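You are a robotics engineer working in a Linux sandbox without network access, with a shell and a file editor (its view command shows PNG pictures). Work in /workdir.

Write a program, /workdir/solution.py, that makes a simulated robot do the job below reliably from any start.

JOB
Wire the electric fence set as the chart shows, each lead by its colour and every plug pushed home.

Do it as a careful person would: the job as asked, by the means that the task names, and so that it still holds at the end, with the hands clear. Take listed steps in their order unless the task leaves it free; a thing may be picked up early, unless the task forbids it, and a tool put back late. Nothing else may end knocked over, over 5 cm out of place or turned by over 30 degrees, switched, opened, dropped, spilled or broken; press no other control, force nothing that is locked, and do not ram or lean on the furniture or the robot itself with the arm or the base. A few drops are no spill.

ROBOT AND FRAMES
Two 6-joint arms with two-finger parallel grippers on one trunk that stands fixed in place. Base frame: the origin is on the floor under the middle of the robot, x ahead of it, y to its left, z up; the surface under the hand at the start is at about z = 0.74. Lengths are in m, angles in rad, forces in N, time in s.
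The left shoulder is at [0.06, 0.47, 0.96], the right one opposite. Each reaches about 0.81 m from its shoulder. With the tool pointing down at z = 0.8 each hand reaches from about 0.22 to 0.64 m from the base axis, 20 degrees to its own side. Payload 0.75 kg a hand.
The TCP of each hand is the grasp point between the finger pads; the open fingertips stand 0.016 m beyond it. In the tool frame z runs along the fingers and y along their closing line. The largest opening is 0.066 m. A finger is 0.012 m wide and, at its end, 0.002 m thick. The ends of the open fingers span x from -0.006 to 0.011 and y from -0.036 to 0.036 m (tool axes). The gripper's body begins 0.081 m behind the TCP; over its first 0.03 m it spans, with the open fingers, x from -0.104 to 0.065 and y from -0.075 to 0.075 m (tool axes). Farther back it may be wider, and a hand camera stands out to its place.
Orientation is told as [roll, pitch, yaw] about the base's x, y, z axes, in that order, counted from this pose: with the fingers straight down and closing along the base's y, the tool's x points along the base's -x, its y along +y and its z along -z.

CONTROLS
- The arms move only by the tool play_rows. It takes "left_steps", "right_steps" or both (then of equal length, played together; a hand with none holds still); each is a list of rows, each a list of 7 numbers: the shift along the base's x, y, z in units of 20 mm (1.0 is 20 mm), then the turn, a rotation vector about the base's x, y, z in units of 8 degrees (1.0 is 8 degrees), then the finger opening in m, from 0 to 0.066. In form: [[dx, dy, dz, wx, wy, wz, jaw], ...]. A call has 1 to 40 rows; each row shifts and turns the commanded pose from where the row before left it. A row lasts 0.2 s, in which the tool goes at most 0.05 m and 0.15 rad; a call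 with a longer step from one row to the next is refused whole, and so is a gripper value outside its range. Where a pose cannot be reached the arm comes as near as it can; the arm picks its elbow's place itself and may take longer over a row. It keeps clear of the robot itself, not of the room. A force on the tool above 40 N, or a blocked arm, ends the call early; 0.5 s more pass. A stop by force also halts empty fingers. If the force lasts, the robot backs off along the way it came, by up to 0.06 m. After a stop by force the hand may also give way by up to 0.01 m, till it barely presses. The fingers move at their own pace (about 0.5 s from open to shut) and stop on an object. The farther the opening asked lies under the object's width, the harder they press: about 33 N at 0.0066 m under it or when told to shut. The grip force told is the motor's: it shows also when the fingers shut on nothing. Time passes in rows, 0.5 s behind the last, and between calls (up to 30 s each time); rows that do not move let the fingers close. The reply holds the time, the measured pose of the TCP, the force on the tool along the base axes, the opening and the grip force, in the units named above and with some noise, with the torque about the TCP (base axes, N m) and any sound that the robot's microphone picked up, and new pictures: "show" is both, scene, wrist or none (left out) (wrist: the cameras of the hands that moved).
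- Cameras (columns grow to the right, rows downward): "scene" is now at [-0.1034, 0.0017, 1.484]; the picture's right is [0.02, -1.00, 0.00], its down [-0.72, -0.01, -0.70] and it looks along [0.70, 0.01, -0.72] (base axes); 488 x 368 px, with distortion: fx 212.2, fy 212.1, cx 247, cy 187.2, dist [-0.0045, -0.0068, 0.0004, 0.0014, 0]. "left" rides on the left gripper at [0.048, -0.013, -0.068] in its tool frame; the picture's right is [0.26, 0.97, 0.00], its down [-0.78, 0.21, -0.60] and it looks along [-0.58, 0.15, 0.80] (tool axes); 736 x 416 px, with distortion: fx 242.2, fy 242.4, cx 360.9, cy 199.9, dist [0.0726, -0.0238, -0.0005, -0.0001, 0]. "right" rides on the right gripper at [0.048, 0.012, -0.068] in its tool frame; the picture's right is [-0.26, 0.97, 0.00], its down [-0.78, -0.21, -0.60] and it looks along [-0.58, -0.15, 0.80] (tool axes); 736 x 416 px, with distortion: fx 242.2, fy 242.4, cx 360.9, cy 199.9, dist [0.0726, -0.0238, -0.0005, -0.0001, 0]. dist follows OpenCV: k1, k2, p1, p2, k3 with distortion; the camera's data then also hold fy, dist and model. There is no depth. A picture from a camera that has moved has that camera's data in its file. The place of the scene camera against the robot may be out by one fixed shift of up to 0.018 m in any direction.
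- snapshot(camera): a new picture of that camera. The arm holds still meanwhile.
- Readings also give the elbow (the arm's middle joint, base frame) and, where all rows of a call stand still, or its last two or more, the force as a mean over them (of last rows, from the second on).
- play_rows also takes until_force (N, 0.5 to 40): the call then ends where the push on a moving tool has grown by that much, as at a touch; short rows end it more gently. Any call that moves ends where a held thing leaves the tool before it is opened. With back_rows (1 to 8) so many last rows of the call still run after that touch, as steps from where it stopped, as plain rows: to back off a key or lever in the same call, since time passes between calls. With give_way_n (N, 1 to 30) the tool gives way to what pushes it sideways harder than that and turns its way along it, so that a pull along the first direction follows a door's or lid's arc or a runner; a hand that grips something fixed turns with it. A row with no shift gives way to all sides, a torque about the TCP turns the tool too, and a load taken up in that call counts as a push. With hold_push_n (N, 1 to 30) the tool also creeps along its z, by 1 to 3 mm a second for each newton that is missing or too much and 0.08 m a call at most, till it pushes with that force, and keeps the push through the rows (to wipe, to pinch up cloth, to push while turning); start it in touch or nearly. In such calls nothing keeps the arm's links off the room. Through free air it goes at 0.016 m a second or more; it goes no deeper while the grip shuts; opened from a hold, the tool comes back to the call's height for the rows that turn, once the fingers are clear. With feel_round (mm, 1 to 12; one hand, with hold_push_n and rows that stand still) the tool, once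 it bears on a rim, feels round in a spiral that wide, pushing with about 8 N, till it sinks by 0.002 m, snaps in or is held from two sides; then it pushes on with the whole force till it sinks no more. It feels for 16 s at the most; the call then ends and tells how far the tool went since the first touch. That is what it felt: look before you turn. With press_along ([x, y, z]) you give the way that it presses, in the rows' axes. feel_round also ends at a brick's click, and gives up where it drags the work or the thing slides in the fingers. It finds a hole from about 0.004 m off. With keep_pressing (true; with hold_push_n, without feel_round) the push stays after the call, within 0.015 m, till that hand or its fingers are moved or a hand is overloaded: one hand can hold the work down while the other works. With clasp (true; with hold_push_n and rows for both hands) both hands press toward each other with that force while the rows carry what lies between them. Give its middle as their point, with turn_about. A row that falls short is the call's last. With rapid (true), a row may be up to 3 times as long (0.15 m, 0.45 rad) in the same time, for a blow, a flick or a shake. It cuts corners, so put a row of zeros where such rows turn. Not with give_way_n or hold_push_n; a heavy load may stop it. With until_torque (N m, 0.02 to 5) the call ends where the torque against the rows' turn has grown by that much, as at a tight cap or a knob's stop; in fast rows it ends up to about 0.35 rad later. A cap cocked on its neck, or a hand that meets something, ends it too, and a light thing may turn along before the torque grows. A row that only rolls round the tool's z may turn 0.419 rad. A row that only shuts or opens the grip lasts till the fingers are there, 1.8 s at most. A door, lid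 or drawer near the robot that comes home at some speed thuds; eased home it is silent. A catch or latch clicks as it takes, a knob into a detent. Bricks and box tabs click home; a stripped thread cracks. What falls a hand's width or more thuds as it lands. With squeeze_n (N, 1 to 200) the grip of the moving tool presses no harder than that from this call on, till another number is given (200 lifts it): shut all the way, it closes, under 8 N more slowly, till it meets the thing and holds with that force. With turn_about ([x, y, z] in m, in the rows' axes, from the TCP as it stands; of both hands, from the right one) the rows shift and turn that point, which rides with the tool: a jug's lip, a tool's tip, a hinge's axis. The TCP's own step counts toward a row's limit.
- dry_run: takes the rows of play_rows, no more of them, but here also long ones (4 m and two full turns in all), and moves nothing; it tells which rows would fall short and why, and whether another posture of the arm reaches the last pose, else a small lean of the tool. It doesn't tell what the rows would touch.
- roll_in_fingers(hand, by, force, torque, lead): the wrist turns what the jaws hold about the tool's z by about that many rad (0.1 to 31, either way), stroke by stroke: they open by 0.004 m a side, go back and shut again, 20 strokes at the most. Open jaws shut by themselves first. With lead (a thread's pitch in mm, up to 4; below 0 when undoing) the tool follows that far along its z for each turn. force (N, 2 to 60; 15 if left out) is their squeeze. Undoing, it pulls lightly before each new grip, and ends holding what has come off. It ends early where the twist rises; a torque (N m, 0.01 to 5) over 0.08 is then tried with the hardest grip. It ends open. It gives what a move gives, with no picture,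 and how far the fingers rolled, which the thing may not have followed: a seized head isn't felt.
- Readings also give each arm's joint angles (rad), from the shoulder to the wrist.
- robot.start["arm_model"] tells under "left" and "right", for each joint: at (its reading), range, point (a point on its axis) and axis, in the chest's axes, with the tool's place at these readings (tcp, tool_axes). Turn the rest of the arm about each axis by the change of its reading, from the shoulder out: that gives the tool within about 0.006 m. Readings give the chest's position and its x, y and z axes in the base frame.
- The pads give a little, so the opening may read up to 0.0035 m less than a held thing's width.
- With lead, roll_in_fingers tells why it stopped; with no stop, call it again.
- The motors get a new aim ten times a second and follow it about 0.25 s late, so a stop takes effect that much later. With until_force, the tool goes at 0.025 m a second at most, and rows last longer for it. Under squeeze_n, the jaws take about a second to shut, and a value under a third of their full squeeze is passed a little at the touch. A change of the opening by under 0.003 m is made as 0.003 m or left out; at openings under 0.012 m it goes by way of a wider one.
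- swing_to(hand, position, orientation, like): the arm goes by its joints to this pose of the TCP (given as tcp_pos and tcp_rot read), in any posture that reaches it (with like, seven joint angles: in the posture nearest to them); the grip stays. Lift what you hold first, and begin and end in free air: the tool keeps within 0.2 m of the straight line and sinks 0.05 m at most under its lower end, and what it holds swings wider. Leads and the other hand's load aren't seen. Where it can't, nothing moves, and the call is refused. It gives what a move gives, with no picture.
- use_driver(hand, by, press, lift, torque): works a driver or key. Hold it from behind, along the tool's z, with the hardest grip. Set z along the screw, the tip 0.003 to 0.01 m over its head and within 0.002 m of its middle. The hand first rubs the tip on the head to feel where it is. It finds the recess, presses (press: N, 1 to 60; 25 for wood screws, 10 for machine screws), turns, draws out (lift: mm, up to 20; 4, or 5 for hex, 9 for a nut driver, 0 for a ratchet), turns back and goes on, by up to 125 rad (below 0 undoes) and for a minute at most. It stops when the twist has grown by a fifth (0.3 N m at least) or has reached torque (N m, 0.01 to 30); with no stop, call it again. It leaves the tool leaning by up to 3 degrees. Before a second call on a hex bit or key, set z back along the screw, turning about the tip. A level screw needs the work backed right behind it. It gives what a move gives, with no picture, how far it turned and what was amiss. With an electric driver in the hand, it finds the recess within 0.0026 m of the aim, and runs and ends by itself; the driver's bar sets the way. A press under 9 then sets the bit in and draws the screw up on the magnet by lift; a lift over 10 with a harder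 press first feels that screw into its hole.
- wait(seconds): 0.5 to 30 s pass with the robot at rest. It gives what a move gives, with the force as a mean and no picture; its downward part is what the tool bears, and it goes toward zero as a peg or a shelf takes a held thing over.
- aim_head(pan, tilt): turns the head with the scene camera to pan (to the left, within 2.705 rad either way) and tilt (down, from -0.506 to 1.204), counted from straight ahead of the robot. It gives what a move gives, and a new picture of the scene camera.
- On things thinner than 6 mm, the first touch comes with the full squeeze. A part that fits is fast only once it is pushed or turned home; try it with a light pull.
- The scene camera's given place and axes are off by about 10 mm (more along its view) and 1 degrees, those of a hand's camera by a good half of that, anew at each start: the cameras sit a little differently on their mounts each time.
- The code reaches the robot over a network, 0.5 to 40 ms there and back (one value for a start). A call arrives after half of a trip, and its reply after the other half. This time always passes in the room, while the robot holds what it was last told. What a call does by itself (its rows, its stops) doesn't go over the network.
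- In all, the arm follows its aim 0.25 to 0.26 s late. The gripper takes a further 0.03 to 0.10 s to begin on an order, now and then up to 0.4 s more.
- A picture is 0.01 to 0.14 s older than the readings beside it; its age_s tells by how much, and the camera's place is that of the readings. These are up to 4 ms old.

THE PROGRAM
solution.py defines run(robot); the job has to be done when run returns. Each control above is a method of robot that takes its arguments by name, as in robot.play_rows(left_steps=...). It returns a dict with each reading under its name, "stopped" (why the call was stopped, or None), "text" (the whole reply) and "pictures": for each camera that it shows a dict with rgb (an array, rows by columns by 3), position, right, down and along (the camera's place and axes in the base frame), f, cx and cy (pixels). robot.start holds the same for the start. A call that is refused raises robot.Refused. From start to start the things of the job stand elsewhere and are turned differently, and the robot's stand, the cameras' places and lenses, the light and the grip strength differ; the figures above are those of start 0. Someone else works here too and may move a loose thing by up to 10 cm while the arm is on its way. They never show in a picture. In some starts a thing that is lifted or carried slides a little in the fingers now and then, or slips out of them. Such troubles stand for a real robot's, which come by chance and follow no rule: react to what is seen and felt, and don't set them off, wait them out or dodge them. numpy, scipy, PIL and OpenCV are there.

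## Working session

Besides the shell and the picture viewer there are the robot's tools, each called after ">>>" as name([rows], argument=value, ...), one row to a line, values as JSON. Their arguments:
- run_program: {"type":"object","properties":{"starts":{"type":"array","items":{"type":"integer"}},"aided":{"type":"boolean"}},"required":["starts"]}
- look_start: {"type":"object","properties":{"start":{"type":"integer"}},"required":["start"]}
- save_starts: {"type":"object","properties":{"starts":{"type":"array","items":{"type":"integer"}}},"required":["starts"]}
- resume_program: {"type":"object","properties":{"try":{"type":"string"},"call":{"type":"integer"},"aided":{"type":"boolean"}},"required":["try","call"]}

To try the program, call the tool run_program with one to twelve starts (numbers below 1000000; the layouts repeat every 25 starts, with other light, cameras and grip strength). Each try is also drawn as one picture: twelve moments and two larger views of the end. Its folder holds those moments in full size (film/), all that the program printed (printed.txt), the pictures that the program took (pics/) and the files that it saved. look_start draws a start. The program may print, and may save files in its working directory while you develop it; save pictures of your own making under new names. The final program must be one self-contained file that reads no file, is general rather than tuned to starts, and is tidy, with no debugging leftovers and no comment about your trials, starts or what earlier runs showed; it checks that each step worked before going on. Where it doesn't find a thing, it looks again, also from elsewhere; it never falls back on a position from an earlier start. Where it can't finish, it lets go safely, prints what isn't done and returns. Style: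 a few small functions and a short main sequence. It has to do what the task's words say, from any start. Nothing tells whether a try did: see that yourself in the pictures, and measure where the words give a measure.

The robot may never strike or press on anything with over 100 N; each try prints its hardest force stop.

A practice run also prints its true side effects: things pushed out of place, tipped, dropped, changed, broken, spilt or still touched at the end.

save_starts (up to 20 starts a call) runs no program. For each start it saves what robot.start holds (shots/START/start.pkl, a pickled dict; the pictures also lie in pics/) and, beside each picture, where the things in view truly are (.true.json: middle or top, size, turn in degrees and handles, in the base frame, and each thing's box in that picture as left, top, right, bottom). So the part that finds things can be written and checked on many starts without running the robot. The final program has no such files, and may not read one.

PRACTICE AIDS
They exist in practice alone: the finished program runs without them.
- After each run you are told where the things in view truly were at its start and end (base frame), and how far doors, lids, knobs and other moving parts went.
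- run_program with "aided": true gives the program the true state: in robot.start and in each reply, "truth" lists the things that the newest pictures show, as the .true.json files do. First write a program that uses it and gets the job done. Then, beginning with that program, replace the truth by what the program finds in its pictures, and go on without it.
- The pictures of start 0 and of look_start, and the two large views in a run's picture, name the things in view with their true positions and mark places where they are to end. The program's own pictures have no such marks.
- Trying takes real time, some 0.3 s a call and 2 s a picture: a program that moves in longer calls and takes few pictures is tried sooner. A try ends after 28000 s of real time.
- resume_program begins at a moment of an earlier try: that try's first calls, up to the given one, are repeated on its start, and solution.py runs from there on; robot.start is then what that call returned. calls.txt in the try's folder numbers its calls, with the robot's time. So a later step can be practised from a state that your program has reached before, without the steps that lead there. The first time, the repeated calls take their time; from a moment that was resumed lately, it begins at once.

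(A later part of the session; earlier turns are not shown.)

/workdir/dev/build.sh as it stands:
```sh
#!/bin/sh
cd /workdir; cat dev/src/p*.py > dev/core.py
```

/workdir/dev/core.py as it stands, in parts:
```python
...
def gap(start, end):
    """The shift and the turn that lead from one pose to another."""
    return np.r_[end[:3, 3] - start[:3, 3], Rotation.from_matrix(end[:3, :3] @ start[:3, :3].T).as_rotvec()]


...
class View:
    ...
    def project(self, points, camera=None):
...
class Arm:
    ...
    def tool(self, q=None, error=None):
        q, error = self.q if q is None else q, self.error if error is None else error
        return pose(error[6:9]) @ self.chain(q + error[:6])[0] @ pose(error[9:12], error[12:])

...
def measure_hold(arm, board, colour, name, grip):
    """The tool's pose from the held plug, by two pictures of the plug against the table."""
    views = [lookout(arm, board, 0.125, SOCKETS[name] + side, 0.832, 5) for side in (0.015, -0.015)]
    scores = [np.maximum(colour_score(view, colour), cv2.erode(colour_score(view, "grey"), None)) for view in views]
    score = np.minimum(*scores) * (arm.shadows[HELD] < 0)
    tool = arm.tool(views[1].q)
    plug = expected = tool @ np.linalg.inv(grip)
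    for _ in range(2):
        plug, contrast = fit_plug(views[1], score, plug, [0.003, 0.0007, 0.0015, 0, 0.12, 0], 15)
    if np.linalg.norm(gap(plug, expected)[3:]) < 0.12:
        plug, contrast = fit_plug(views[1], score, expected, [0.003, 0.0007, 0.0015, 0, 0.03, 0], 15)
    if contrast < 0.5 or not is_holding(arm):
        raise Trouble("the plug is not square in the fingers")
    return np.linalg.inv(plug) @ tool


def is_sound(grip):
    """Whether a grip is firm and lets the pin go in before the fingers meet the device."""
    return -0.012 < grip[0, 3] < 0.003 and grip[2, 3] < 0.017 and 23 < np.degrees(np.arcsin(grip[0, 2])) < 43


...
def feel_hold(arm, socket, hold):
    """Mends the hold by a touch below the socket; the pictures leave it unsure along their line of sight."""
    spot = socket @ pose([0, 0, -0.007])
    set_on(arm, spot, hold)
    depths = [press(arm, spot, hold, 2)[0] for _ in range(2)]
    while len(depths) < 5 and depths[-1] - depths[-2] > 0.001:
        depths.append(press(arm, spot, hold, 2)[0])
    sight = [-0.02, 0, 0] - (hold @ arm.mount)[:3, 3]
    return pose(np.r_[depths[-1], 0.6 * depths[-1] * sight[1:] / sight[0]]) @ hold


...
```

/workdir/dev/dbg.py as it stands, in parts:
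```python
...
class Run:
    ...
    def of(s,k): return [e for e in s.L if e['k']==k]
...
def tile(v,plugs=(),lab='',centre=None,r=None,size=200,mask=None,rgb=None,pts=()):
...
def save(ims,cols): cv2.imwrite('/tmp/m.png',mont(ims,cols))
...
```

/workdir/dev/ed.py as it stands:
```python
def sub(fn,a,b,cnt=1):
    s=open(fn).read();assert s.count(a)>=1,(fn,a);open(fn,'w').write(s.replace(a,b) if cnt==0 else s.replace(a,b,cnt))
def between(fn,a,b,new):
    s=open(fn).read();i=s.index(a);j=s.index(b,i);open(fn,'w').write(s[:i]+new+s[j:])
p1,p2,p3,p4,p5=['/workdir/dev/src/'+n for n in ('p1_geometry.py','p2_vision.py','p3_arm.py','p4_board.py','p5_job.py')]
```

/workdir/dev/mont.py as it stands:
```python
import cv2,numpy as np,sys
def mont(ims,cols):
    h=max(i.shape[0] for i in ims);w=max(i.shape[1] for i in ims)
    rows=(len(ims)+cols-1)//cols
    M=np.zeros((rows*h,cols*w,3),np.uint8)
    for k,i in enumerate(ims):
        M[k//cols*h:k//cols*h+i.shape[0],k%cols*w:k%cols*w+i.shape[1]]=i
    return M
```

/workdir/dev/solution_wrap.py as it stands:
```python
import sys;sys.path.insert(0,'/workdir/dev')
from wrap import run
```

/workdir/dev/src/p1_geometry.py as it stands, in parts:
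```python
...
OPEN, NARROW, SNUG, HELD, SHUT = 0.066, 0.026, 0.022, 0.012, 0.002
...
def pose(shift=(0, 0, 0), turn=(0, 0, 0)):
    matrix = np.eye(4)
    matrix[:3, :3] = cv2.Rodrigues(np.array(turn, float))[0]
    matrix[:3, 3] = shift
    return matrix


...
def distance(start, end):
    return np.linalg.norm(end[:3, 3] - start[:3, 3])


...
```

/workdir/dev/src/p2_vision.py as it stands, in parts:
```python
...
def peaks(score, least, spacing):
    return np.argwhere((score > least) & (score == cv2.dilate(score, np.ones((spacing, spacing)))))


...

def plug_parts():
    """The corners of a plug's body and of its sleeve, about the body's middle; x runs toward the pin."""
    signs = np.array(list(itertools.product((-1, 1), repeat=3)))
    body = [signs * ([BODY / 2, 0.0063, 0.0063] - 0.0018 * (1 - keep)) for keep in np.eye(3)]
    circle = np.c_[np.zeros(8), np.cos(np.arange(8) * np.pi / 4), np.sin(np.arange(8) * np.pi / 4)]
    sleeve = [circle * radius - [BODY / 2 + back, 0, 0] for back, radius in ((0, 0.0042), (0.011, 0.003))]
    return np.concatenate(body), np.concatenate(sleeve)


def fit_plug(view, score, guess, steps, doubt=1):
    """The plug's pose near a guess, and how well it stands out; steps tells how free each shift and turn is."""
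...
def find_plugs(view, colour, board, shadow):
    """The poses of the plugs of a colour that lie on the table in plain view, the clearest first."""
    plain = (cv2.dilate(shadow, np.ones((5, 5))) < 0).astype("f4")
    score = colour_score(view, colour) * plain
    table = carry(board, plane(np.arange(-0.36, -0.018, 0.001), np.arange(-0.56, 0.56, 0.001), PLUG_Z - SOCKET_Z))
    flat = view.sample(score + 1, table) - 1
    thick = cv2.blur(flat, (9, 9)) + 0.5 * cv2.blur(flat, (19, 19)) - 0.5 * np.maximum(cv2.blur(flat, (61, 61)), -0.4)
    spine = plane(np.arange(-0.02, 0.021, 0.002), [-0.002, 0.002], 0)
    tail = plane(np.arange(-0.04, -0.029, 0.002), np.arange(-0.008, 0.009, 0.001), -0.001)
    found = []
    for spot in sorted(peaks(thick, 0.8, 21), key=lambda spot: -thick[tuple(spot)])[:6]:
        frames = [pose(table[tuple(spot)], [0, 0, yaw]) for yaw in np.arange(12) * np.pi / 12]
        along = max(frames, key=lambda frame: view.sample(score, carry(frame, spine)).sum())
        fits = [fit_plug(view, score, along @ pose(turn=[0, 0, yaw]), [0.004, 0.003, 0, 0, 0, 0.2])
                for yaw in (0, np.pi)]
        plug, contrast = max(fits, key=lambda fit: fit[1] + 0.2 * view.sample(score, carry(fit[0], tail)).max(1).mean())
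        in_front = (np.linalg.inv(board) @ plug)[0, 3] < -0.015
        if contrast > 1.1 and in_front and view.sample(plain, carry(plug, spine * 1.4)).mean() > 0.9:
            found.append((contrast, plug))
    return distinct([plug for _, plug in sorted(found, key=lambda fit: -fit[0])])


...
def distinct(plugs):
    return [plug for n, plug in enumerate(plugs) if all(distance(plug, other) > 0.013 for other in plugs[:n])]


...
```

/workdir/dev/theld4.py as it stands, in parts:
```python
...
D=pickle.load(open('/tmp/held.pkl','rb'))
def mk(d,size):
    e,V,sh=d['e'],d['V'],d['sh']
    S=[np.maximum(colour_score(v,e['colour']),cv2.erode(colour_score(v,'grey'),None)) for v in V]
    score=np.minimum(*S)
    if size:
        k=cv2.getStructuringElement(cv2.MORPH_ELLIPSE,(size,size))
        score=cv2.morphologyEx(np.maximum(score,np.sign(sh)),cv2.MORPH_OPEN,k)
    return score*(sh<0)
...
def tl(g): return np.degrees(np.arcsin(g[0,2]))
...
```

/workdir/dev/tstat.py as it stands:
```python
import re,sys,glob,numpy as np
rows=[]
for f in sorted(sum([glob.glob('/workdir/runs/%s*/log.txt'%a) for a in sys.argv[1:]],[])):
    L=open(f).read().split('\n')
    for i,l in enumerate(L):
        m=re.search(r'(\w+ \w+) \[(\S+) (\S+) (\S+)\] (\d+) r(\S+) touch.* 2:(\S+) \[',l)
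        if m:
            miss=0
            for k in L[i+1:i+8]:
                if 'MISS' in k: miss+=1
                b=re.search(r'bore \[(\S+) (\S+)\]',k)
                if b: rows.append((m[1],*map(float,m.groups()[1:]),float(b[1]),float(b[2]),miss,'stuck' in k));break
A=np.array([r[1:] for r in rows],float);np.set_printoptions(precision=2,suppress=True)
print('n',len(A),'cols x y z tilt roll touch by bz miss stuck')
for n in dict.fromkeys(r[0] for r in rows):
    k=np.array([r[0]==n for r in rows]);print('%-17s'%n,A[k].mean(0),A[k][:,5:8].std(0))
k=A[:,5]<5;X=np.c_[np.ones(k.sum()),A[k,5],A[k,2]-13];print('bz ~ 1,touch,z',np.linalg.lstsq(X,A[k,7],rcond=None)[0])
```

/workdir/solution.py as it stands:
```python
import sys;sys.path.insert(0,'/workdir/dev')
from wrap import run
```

View /tmp/m.png

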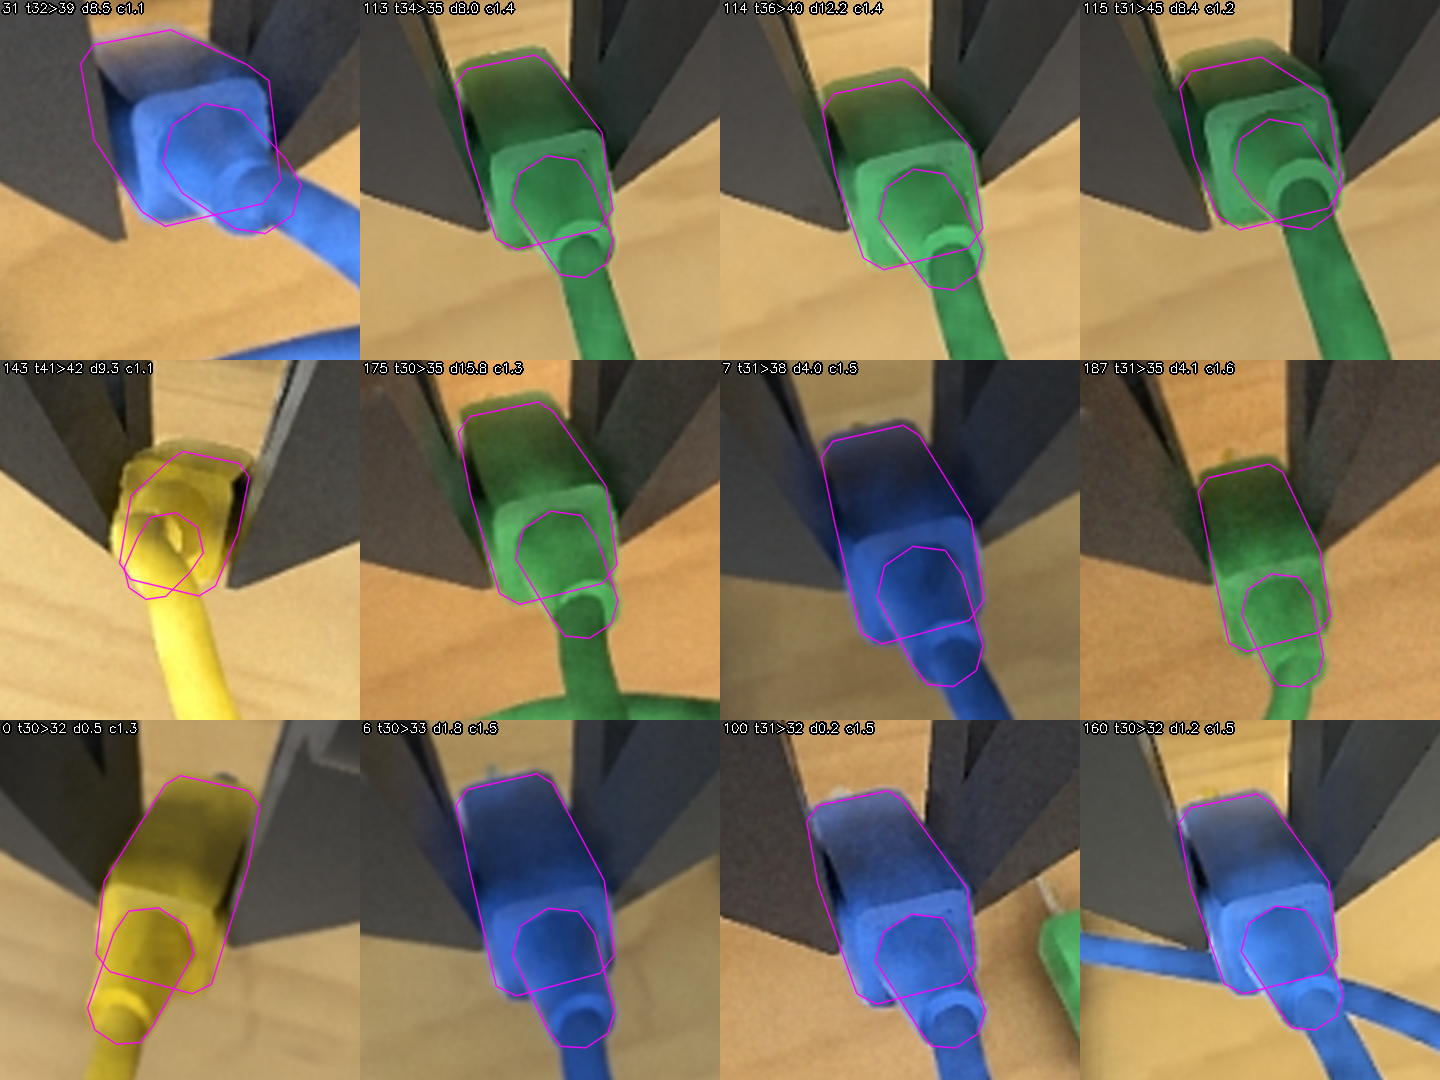

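```bash
cd /workdir; python3 dev/tstat.py 021 023 024 025; cat >> dev/tstat.py <<'E'
for lo,hi in ((-2,0),(0,1),(1,2),(2,3),(3,5),(5,20)):
    k=(A[:,5]>=lo)&(A[:,5]<hi);print(lo,hi,k.sum(),'by,bz,miss,stuck',A[k,6:].mean(0),A[k,6:8].std(0))
for lo,hi in ((20,29),(29,33),(33,45)):
    k=(A[:,3]>=lo)&(A[:,3]<hi);print('tilt',lo,hi,k.sum(),'touch,by,bz,miss,stuck',A[k,5:].mean(0),A[k,6:8].std(0))
for lo,hi in ((-13,-7),(-7,-5),(-5,-3),(-3,4)):
    k=(A[:,0]>=lo)&(A[:,0]<hi);print('x',lo,hi,k.sum(),'touch,by,bz,miss,stuck',A[k,5:].mean(0),A[k,6:8].std(0))
for lo,hi in ((5,12.5),(12.5,13.5),(13.5,14.5),(14.5,18)):
    k=(A[:,2]>=lo)&(A[:,2]<hi);print('z',lo,hi,k.sum(),'touch,by,bz,miss,stuck',A[k,5:].mean(0),A[k,6:8].std(0))
E
python3 dev/tstat.py 021 023 024 025 | tail -17
```

```text
n 221 cols x y z tilt roll touch by bz miss stuck
battery CHARGE    [-4.67 -0.49 13.05 30.    0.    0.5   0.06  0.17  0.05  0.05] [0.68 0.58 1.14]
panel OUT         [-5.45 -0.61 12.79 28.91  2.05  1.49 -0.09  0.6   0.09  0.05] [1.89 0.73 1.16]
battery LOAD      [-6.89 -0.44 13.02 30.41 -1.36  1.22 -0.06 -0.09  0.    0.  ] [0.76 0.64 0.86]
energizer POWER   [ -7.86  -0.33  12.68  30.09 -11.74   1.07   0.17   0.7    0.     0.04] [1.14 0.92 0.94]
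energizer FENCE   [-5.04  0.26 13.75 30.32  3.41  1.01 -0.2   0.25  0.18  0.27] [0.83 0.97 1.5 ]
arrester IN       [-5.65  0.33 13.8  30.65  0.    1.   -0.15 -0.54  0.22  0.17] [0.77 0.64 1.11]
arrester OUT      [-5.31  0.24 13.52 29.64  0.    0.69 -0.29  0.32  0.    0.23] [0.85 0.64 0.94]
tester FENCE      [-5.14  0.41 13.87 30.09  0.68  1.35 -0.21  0.78  0.27  0.55] [1.91 0.62 1.63]
energizer GROUND  [-5.48 -0.12 13.47 30.33 -2.86  1.03  0.21  0.7   0.48  0.29] [0.82 0.95 1.53]
tester GROUND     [-5.06  0.35 14.45 30.86  8.18  1.87 -0.27  0.2   0.27  0.55] [1.69 0.69 1.09]
bz ~ 1,touch,z [ 0.32 -0.02  0.02]
-2 0 24 by,bz,miss,stuck [-0.17  0.18  0.21  0.17] [0.68 1.59]
0 1 84 by,bz,miss,stuck [-0.04  0.52  0.11  0.24] [0.8  1.25]
1 2 78 by,bz,miss,stuck [-0.12  0.14  0.18  0.21] [0.72 1.24]
2 3 24 by,bz,miss,stuck [0.02 0.22 0.12 0.04] [0.75 1.  ]
3 5 8 by,bz,miss,stuck [-0.04  0.61  0.12  0.62] [1.08 1.38]
5 20 3 by,bz,miss,stuck [-0.63 -0.43  0.67  0.67] [0.68 0.77]
tilt 20 29 19 touch,by,bz,miss,stuck [0.89 0.22 0.81 0.05 0.26] [0.66 1.27]
tilt 29 33 195 touch,by,bz,miss,stuck [ 1.1  -0.1   0.27  0.15  0.21] [0.77 1.27]
tilt 33 45 7 touch,by,bz,miss,stuck [ 2.49 -0.43 -0.04  0.43  0.29] [0.82 1.29]
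x -13 -7 44 touch,by,bz,miss,stuck [1.42 0.   0.58 0.07 0.11] [0.78 1.03]
x -7 -5 98 touch,by,bz,miss,stuck [ 1.14 -0.09  0.21  0.13  0.19] [0.76 1.22]
x -5 -3 66 touch,by,bz,miss,stuck [ 0.89 -0.16  0.33  0.23  0.24] [0.75 1.47]
x -3 4 13 touch,by,bz,miss,stuck [1.18 0.05 0.   0.23 0.62] [0.84 1.19]
z 5 12.5 33 touch,by,bz,miss,stuck [1.84 0.16 0.29 0.15 0.09] [0.75 1.15]
z 12.5 13.5 88 touch,by,bz,miss,stuck [ 1.   -0.09  0.29  0.11  0.11] [0.78 1.21]
z 13.5 14.5 63 touch,by,bz,miss,stuck [ 1.15 -0.19  0.15  0.19  0.3 ] [0.65 1.31]
z 14.5 18 37 touch,by,bz,miss,stuck [ 0.74 -0.11  0.62  0.19  0.43] [0.9  1.42]
```

```bash
cd /workdir; grep -h -E "\*" runs/02[1345]*/log.txt | sed 's/^[0-9|]* *//' | sort | uniq -c; grep -l "pop" runs/0*/log.txt; grep -h "lead:" runs/02[135]*/log.txt | sed 's/^[a-z]* //' | sort | uniq -c; cd dev; cat > theld6.py <<'E'
from theld4 import *
from multiprocessing import Pool
def full(a):
    i,size=a;d=D[i];e,V=d['e'],d['V'];score=mk(d,size);tool=e['tool'];plug=expected=tool@np.linalg.inv(e['prior'])
    for _ in range(2): plug,c=fit_plug(V[1],score,plug,[0.003,0.0007,0.0015,0,0.12,0],15)
    free=tl(np.linalg.inv(plug)@tool)-tl(e['prior'])
    if np.linalg.norm(gap(plug,expected)[3:])<0.12: plug,c=fit_plug(V[1],score,expected,[0.003,0.0007,0.0015,0,0.03,0],15)
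    g=np.linalg.inv(plug)@tool
    old=e['grip'];tip=(old@np.linalg.inv(g)@pose([.026,0,0]))[:3,3]-[.026,0,0]
    return [free,c,tl(g),*tip*1e3,d['touch'],is_sound(g),is_sound(old)]
if __name__=='__main__':
  for size in (0,15,19):
    with Pool(2) as p: A=np.array(p.map(full,[(i,size) for i in range(len(D))]),float)
    np.save('/tmp/h%d.npy'%size,A);np.set_printoptions(precision=2)
    k=A[:,6]<3.5;res=A[:,6]+A[:,3]
    print(size,'free pitch',np.percentile(A[k,0],[2,16,50,84,98]),'c',np.percentile(A[:,1],[0,5,50]),'tip shift',A[k,3:6].mean(0),A[k,3:6].std(0),'touch res',res[k].mean().round(2),res[k].std().round(2),'big',(np.abs(A[k,0])>6.9).sum(),'unsound',(A[k,7]==0).sum())
E
time python3 theld6.py
```

```text
     21 *  assed its limit at 40 N 
      3 * snap assed its limit at 40 N 
     11 lead: a cord holds the hand back
      1 lead: no free stretch of the cord is in reach
     11 lead: something is in the way of the fingers
     14 lead: the plug is not where it was
     23 lead: the plug lies out of reach
      4 lead: the plug would not go in
0 free pitch [-4.41 -1.52  0.35  1.93  5.35] c [0.67 1.13 1.33] tip shift [-0.  0.  0.] [0. 0. 0.] touch res 0.99 0.85 big 2 unsound 0
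15 free pitch [-2.91  0.37  1.6   3.14  6.23] c [0.68 1.21 1.4 ] tip shift [ 0.43  0.01 -0.38] [0.28 0.05 0.19] touch res 1.42 0.88 big 2 unsound 1
19 free pitch [-1.09  1.21  2.6   4.76  7.91] c [0.68 1.22 1.42] tip shift [ 0.68  0.01 -0.72] [0.44 0.06 0.54] touch res 1.67 0.92 big 11 unsound 2
real	1m3.313s
user	1m40.461s
sys	0m7.346s
```

```bash
cd /workdir/dev; python3 - <<'E'
from theld6 import *
np.set_printoptions(precision=1)
for i in [31,30,29,28,113,114,115,143,175,176,141,142,198,199,172,174,7,187,204]:
    print(i,'touch %.1f'%D[i]['touch'],*['| %s'%np.array(full((i,s)),float)[[0,2,3,5,7]] for s in (0,15,17,19)])
E
```

```text
31 touch 8.5 | [ 6.7 32.3  0.   0.   1. ] | [ 6.9 36.9 -5.1 -0.2  1. ] | [ 6.9 36.9 -4.7 -0.5  1. ] | [ 6.9 32.1  0.5  0.   1. ]
30 touch nan | [19.7 49.7 -0.  -0.   0. ] | [20.3 50.3 -0.4 -0.2  0. ] | [20.3 50.3 -0.4 -0.2  0. ] | [20.1 50.1  0.2 -0.3  0. ]
29 touch nan | [-22.5   7.5  -0.    0.    0. ] | [-24.2   5.8   0.5   0.6   0. ] | [-22.1   7.9  -0.3   0.1   0. ] | [-22.4   7.6  -0.   -0.    0. ]
28 touch nan | [-0.8 30.4  0.  -0.   0. ] | [-0.1 30.6  0.5 -0.2  0. ] | [ 0.3 30.6  0.5 -0.2  0. ] | [-0.1 30.6  0.5 -0.2  0. ]
113 touch 8.0 | [-1.8 34.4  0.  -0.   1. ] | [-0.8 34.8  0.2 -0.2  1. ] | [-0.4 34.8  0.5 -0.3  1. ] | [ 0.3 35.1  0.6 -0.5  1. ]
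114 touch 12.2 | [ 3.6 35.6  0.   0.   1. ] | [ 4.5 36.9  1.1 -0.3  1. ] | [ 4.7 37.5  1.2 -0.6  1. ] | [ 5.1 37.5  1.3 -0.5  1. ]
115 touch 8.4 | [ 5.4 30.8  0.   0.   1. ] | [ 5.9 31.2 -0.1 -0.2  1. ] | [12.3 42.3  1.5 -4.2  1. ] | [13.1 43.1  0.8 -4.2  0. ]
143 touch 9.3 | [15.7 40.7  0.   0.   1. ] | [16.  41.  -0.2 -0.3  1. ] | [17.9 42.9 -0.5 -0.7  1. ] | [19.2 44.2 -0.6 -1.1  0. ]
175 touch 15.8 | [-0.4 29.7  0.  -0.   1. ] | [ 2.7 30.5  0.5 -0.5  1. ] | [ 2.5 30.8  0.6 -0.7  1. ] | [ 3.2 30.9  0.6 -0.7  1. ]
176 touch nan | [-18.  12.   0.  -0.   0.] | [-11.5  18.5   0.3  -2.7   0. ] | [-10.5  19.5   0.2  -3.    0. ] | [-10.2  19.8   0.7  -3.6   0. ]
141 touch nan | [-22.1   7.9   0.   -0.    0. ] | [-16.9  13.1   0.5  -2.7   0. ] | [-10.6  19.4   0.5  -5.2   0. ] | [-5.4 28.9 -1.1 -7.7  1. ]
142 touch nan | [-7.6 22.4 -0.  -0.   0. ] | [-0.5 29.9  0.4 -2.9  1. ] | [ 0.6 30.1  0.8 -3.2  1. ] | [ 2.1 30.8  1.2 -3.6  1. ]
198 touch nan | [-7.1 22.9 -0.   0.   0. ] | [-6.8 29.3 -0.7 -1.9  1. ] | [-0.3 29.8 -0.2 -2.3  1. ] | [ 0.5 30.2  0.  -2.5  1. ]
199 touch nan | [-8.3 21.7 -0.  -0.   0. ] | [-10.   20.    0.2   0.3   0. ] | [ 6.5 31.3  1.  -3.4  1. ] | [ 7.7 37.7 -0.7 -5.   1. ]
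172 touch nan | [-0.7 24.7 -0.   0.   0. ] | [-0.1 24.8  0.3 -0.3  0. ] | [ 0.6 25.   0.4 -0.3  0. ] | [ 0.8 25.3  0.6 -0.5  0. ]
174 touch nan | [-7.5 22.5  0.   0.   0. ] | [-6.  27.9 -0.2 -3.   1. ] | [-5.7 27.8 -0.  -3.   1. ] | [-4.6 28.   0.1 -3.2  1. ]
7 touch 4.0 | [ 5.7 31.2  0.  -0.   1. ] | [ 6.7 32.   0.4 -0.4  1. ] | [ 7.4 37.4 -1.5 -1.6  1. ] | [ 7.4 37.4 -1.4 -1.6  1. ]
187 touch 4.1 | [ 1.3 30.6  0.   0.   1. ] | [ 3.4 31.2  0.7 -0.4  1. ] | [ 3.7 31.5  0.9 -0.5  1. ] | [ 5.  31.7  0.8 -0.5  1. ]
204 touch 4.3 | [-0.1 29.9  0.   0.   1. ] | [ 0.9 30.  -0.  -0.   1. ] | [ 1.6 30.6  0.1 -0.1  1. ] | [ 2.  30.6  0.3 -0.2  1. ]
```

```bash
cd /workdir/dev; python3 - <<'E'
from ed import *
sub(p2,'''    for spot in sorted(peaks(thick, 0.8, 21), key=lambda spot: -thick[tuple(spot)])[:6]:
        frames = [pose(table[tuple(spot)], [0, 0, yaw]) for yaw in np.arange(12) * np.pi / 12]
''','''    spots = sorted(map(tuple, peaks(thick, 0.8, 21)), key=lambda spot: -thick[spot])
    for spot in distinct([pose(table[spot]) for spot in spots[:400]])[:6]:
        frames = [spot @ pose(turn=[0, 0, yaw]) for yaw in np.arange(12) * np.pi / 12]
''')
sub(p5,'''    score = np.minimum(*scores) * (arm.shadows[HELD] < 0)
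''','''    score = without_cords(np.maximum(np.minimum(*scores), np.sign(arm.shadows[HELD]))) * (arm.shadows[HELD] < 0)
''')
sub(p2,'''def plug_parts():''','''def without_cords(score):
    """The score less all that is as thin as the cord of a held plug."""
    return cv2.morphologyEx(score, cv2.MORPH_OPEN, cv2.getStructuringElement(cv2.MORPH_ELLIPSE, (17, 17)))


def plug_parts():''')
sub(p5,'spot = socket @ pose([0, 0, -0.007])','spot = socket @ pose([0, 0, -0.011])')
E
sh build.sh; cat tfind.py | head -40; cat > tfind2.py <<'E'
from dbg import *
import time,core
from multiprocessing import Pool
def one(d):
    R=Run(d.split('/')[-1]);out=[];T=0
    for e in R.of('find'):
        v=R.V[e['view']];sv=R.sv[v.side]
        if e['n']<=sv['n']: continue
        t=time.time();P=find_plugs(v,e['colour'],e['board'],sv['shadows'][NARROW]);T=max(T,time.time()-t)
        new=[p for p in P if all(distance(p,q)>.004 for q in e['plugs'])];lost=[q for q in e['plugs'] if all(distance(p,q)>.004 for p in P)]
        if new or lost: out.append((d[-11:],v.n,e['colour'],'new',[(np.linalg.inv(e['board'])@p)[:2,3]*1e3 for p in new],'lost',[(np.linalg.inv(e['board'])@p)[:2,3]*1e3 for p in lost]))
    return out,T
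with Pool(2) as p:
    for out,T in p.map(one,sorted(glob.glob('/workdir/runs/025_*'))):
        for o in out: print(*o)
        print('max t %.1f'%T)
E
time python3 tfind2.py
```

```text
from dbg import *
import core,time
def truth_plugs(v,colour):
    out=[]
    for t in v.truth:
        if t['name']==colour+' plug' and t['centre'][2]<.765 and t['tilt']>60:
            out.append((pose(t['centre'],[0,0,np.radians(t['yaw']+90)])@pose([.014-t['size'][2]/2,0,0]),t))
    return out
def crop(v,P,lab,others=()):
    u=v.project(P[:3,3]);r=.045/np.linalg.norm(P[:3,3]-v.camera[:3,3])*242*1.2;return tile(v,[P,*others],lab,u,r,130)
def job(name):
    R=Run(name);miss=[];bad=[];good=0;E=[]
    for e in R.of('find'):
        v=R.V[e['view']];sh=R.sv[v.side]['shadows'];sh=sh[e.get('jaw') or (OPEN if v.n in R.wide(v.side) else NARROW)];c=e['colour']
        found=find_plugs(v,c,e['board'],sh);T=truth_plugs(v,c);tag='%s %d'%(R.dir.split('start')[1],v.n)
        for F,t in T:
            u=v.project(carry(F,plane([-.025,0,.025],[-.01,.01],[0]).reshape(-1,3))).astype(int);d=distance(F,v.camera)
            if d<.28 and (u>0).all() and (u<[735,415]).all() and sh[u[:,1],u[:,0]].max()<0 and not any(distance(F,P)<.025 for P in found):miss.append(crop(v,F,'M '+tag))
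        for P in found:
            g=min([gap(F,P) for F,t in T] or [np.ones(6)],key=lambda g:np.linalg.norm(g[:2]))
            if np.linalg.norm(g[:2])<.025 and abs(g[5])<.3:good+=1;E.append([*g[:2]*1e3,np.degrees(g[5])])
            else:bad.append(crop(v,P,'%s %d'%(tag,np.degrees(g[5]))))
    return good,bad,miss,E
Run.wide=lambda R,side:[e for e in R.of('update') if e['side']==side][0]['views']
if __name__=='__main__':
    from multiprocessing import Pool
    cv2.setNumThreads(1)
    names=[d.split('/')[-1] for a in sys.argv[1:] for d in sorted(glob.glob('/workdir/runs/%s*'%a))]
    res=Pool(2).map(job,names);bad=sum([r[1] for r in res],[]);miss=sum([r[2] for r in res],[])
    print('good',sum(r[0] for r in res),'bad',len(bad),'miss',len(miss),np.percentile(sum([r[3] for r in res],[]),[2,50,98],axis=0).T)
    save(bad[:36]+miss[:36],12)
max t 0.3
025_start15 351 red new [array([ -82.5, -172. ])] lost []
025_start15 357 red new [array([ -82.4, -171.6])] lost []
max t 0.3
max t 0.3
025_start17 644 blue new [array([ -75.6, -109.5])] lost [array([ -69.7, -109.1])]
max t 0.2
max t 0.4
max t 0.4
max t 0.5
max t 0.3
max t 0.2
max t 0.5
max t 0.2
max t 0.3
real	0m26.957s
user	0m43.851s
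sys	0m4.461s
```

```bash
cd /workdir/dev; grep -n "without_cords\|0, 0, -0.011\|spots\[:400\]" core.py; grep -n -A6 "^641" ../runs/025_start17/log.txt | cut -c1-130; python3 - <<'E'
from dbg import *
R=Run('25_start17');v=R.V[644];e=[e for e in R.of('find') if e['view']==644][0]
P=find_plugs(v,'blue',e['board'],R.sv[v.side]['shadows'][NARROW])
print([gap(np.eye(4),np.linalg.inv(e['board'])@p)[[0,1,5]]*[1e3,1e3,57.3] for p in e['plugs']+P])
old=min(e['plugs'],key=lambda p:abs((np.linalg.inv(e['board'])@p)[1,3]+.109));new=min(P,key=lambda p:distance(p,old))
c=v.project(old[:3,3])
save([tile(v,[old],'old',c,80,size=400),tile(v,[new],'new',c,80,size=400)],2)
E
```

```text
193:def without_cords(score):
230:    for spot in distinct([pose(table[spot]) for spot in spots[:400]])[:6]:
725:    score = without_cords(np.maximum(np.minimum(*scores), np.sign(arm.shadows[HELD]))) * (arm.shadows[HELD] < 0)
775:    spot = socket @ pose([0, 0, -0.011])
52:641|951 blue (-70 -109 4) (-77 -15 5)
53-blue lead: something is in the way of the fingers
54-656|975 blue (-72 -115 -1) (-77 -15 4)
55-665|989   grasp r (-67 -116 -0) t30 w12.0 dz-0.3
56-698|1030    arrester OUT [-8.9 0.1 13.2] 30 r0 touch 2:1.2 2:1.3 [0.2 -1.5]
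57-707|1043    OK bore [0.9 -0.3] 4:1.7 6:4.7 | 6:8.1 8:10.9 10:12.8 0:13.3 [-0.1 0.8] F25
58-712|1052 blue (-131 -86 57)
[array([ -69.7, -109.1,    4. ]), array([ -75.6, -109.5,    1.8])]
```

View /tmp/m.png

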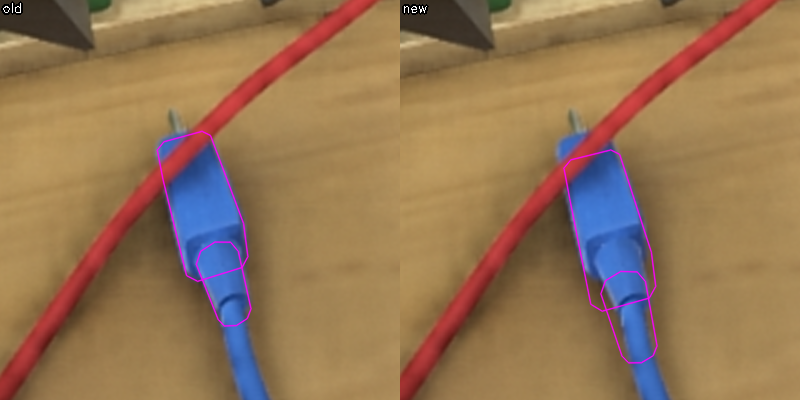

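```bash
cd /workdir/dev; python3 - <<'E'
from ed import *
sub(p2,'''        fits = [fit_plug(view, score, along @ pose(turn=[0, 0, yaw]), [0.004, 0.003, 0, 0, 0, 0.2])
                for yaw in (0, np.pi)]
''','''        guesses = [along @ pose(turn=[0, 0, yaw]) @ pose([ahead, 0, 0]) for yaw in (0, np.pi) for ahead in (0, 0.006)]
        fits = [fit_plug(view, score, guess, [0.004, 0.003, 0, 0, 0, 0.2]) for guess in guesses]
''')
E
sh build.sh; sed -i "s#runs/025_\*#runs/02[1345]_*#; s#print('max t %.1f'%T)#T>.9 and print('max t %.1f'%T)#; s#all(distance(p,q)>.004 for q in e\['plugs'\])#all(distance(p,q)>.003 or abs(gap(p,q)[5])>.2 for q in e['plugs'])#" tfind2.py; time python3 tfind2.py
```

```text
/021_start2 508 green new [array([-94.8,  89. ])] lost []
023_start10 158 black new [array([-38. , 315.3])] lost [array([-49.3, 315.6])]
023_start10 777 green new [array([-122. ,   63.5])] lost []
/023_start6 227 black new [] lost [array([-113.1,  608.8])]
/023_start6 235 black new [] lost [array([-44.5, 612.1]), array([-80.8, 612.4])]
024_start10 742 green new [array([-122.1,   63.6])] lost []
024_start10 762 green new [array([-117.5,   62.2])] lost []
025_start15 351 red new [array([ -82.5, -172. ])] lost []
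025_start15 357 red new [array([ -82.3, -171.6])] lost []
real	1m21.423s
user	2m15.783s
sys	0m8.559s
```

```bash
cd /workdir/dev; python3 - <<'E'
from dbg import *
ims=[]
for name,n,col in (('23_start10',158,'black'),('21_start2',508,'green'),('23_start10',777,'green'),('24_start10',762,'green')):
    R=Run(name);v=R.V[n];e=[e for e in R.of('find') if e['view']==n][0]
    P=find_plugs(v,col,e['board'],R.sv[v.side]['shadows'][NARROW]);new=[p for p in P if all(distance(p,q)>.003 for q in e['plugs'])]
    ims.append(tile(v,[new[0]]+e['plugs'],'%s %d'%(name,n),v.project(new[0][:3,3]),70,size=300))
save(ims,4)
E
```

```text
(no output)
```

View /tmp/m.png

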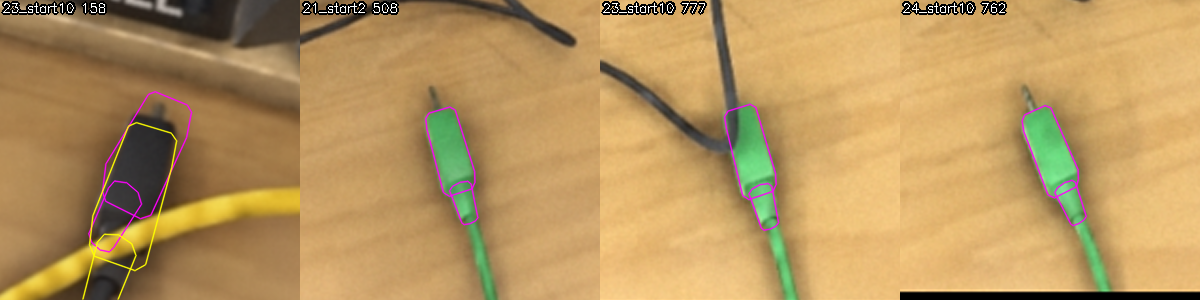

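```bash
cd /workdir; cp -r dev/src dev/src_026; cp dev/solution_wrap.py solution.py; cd dev; python3 -c "import wrap"
```

```text
(no output)
```

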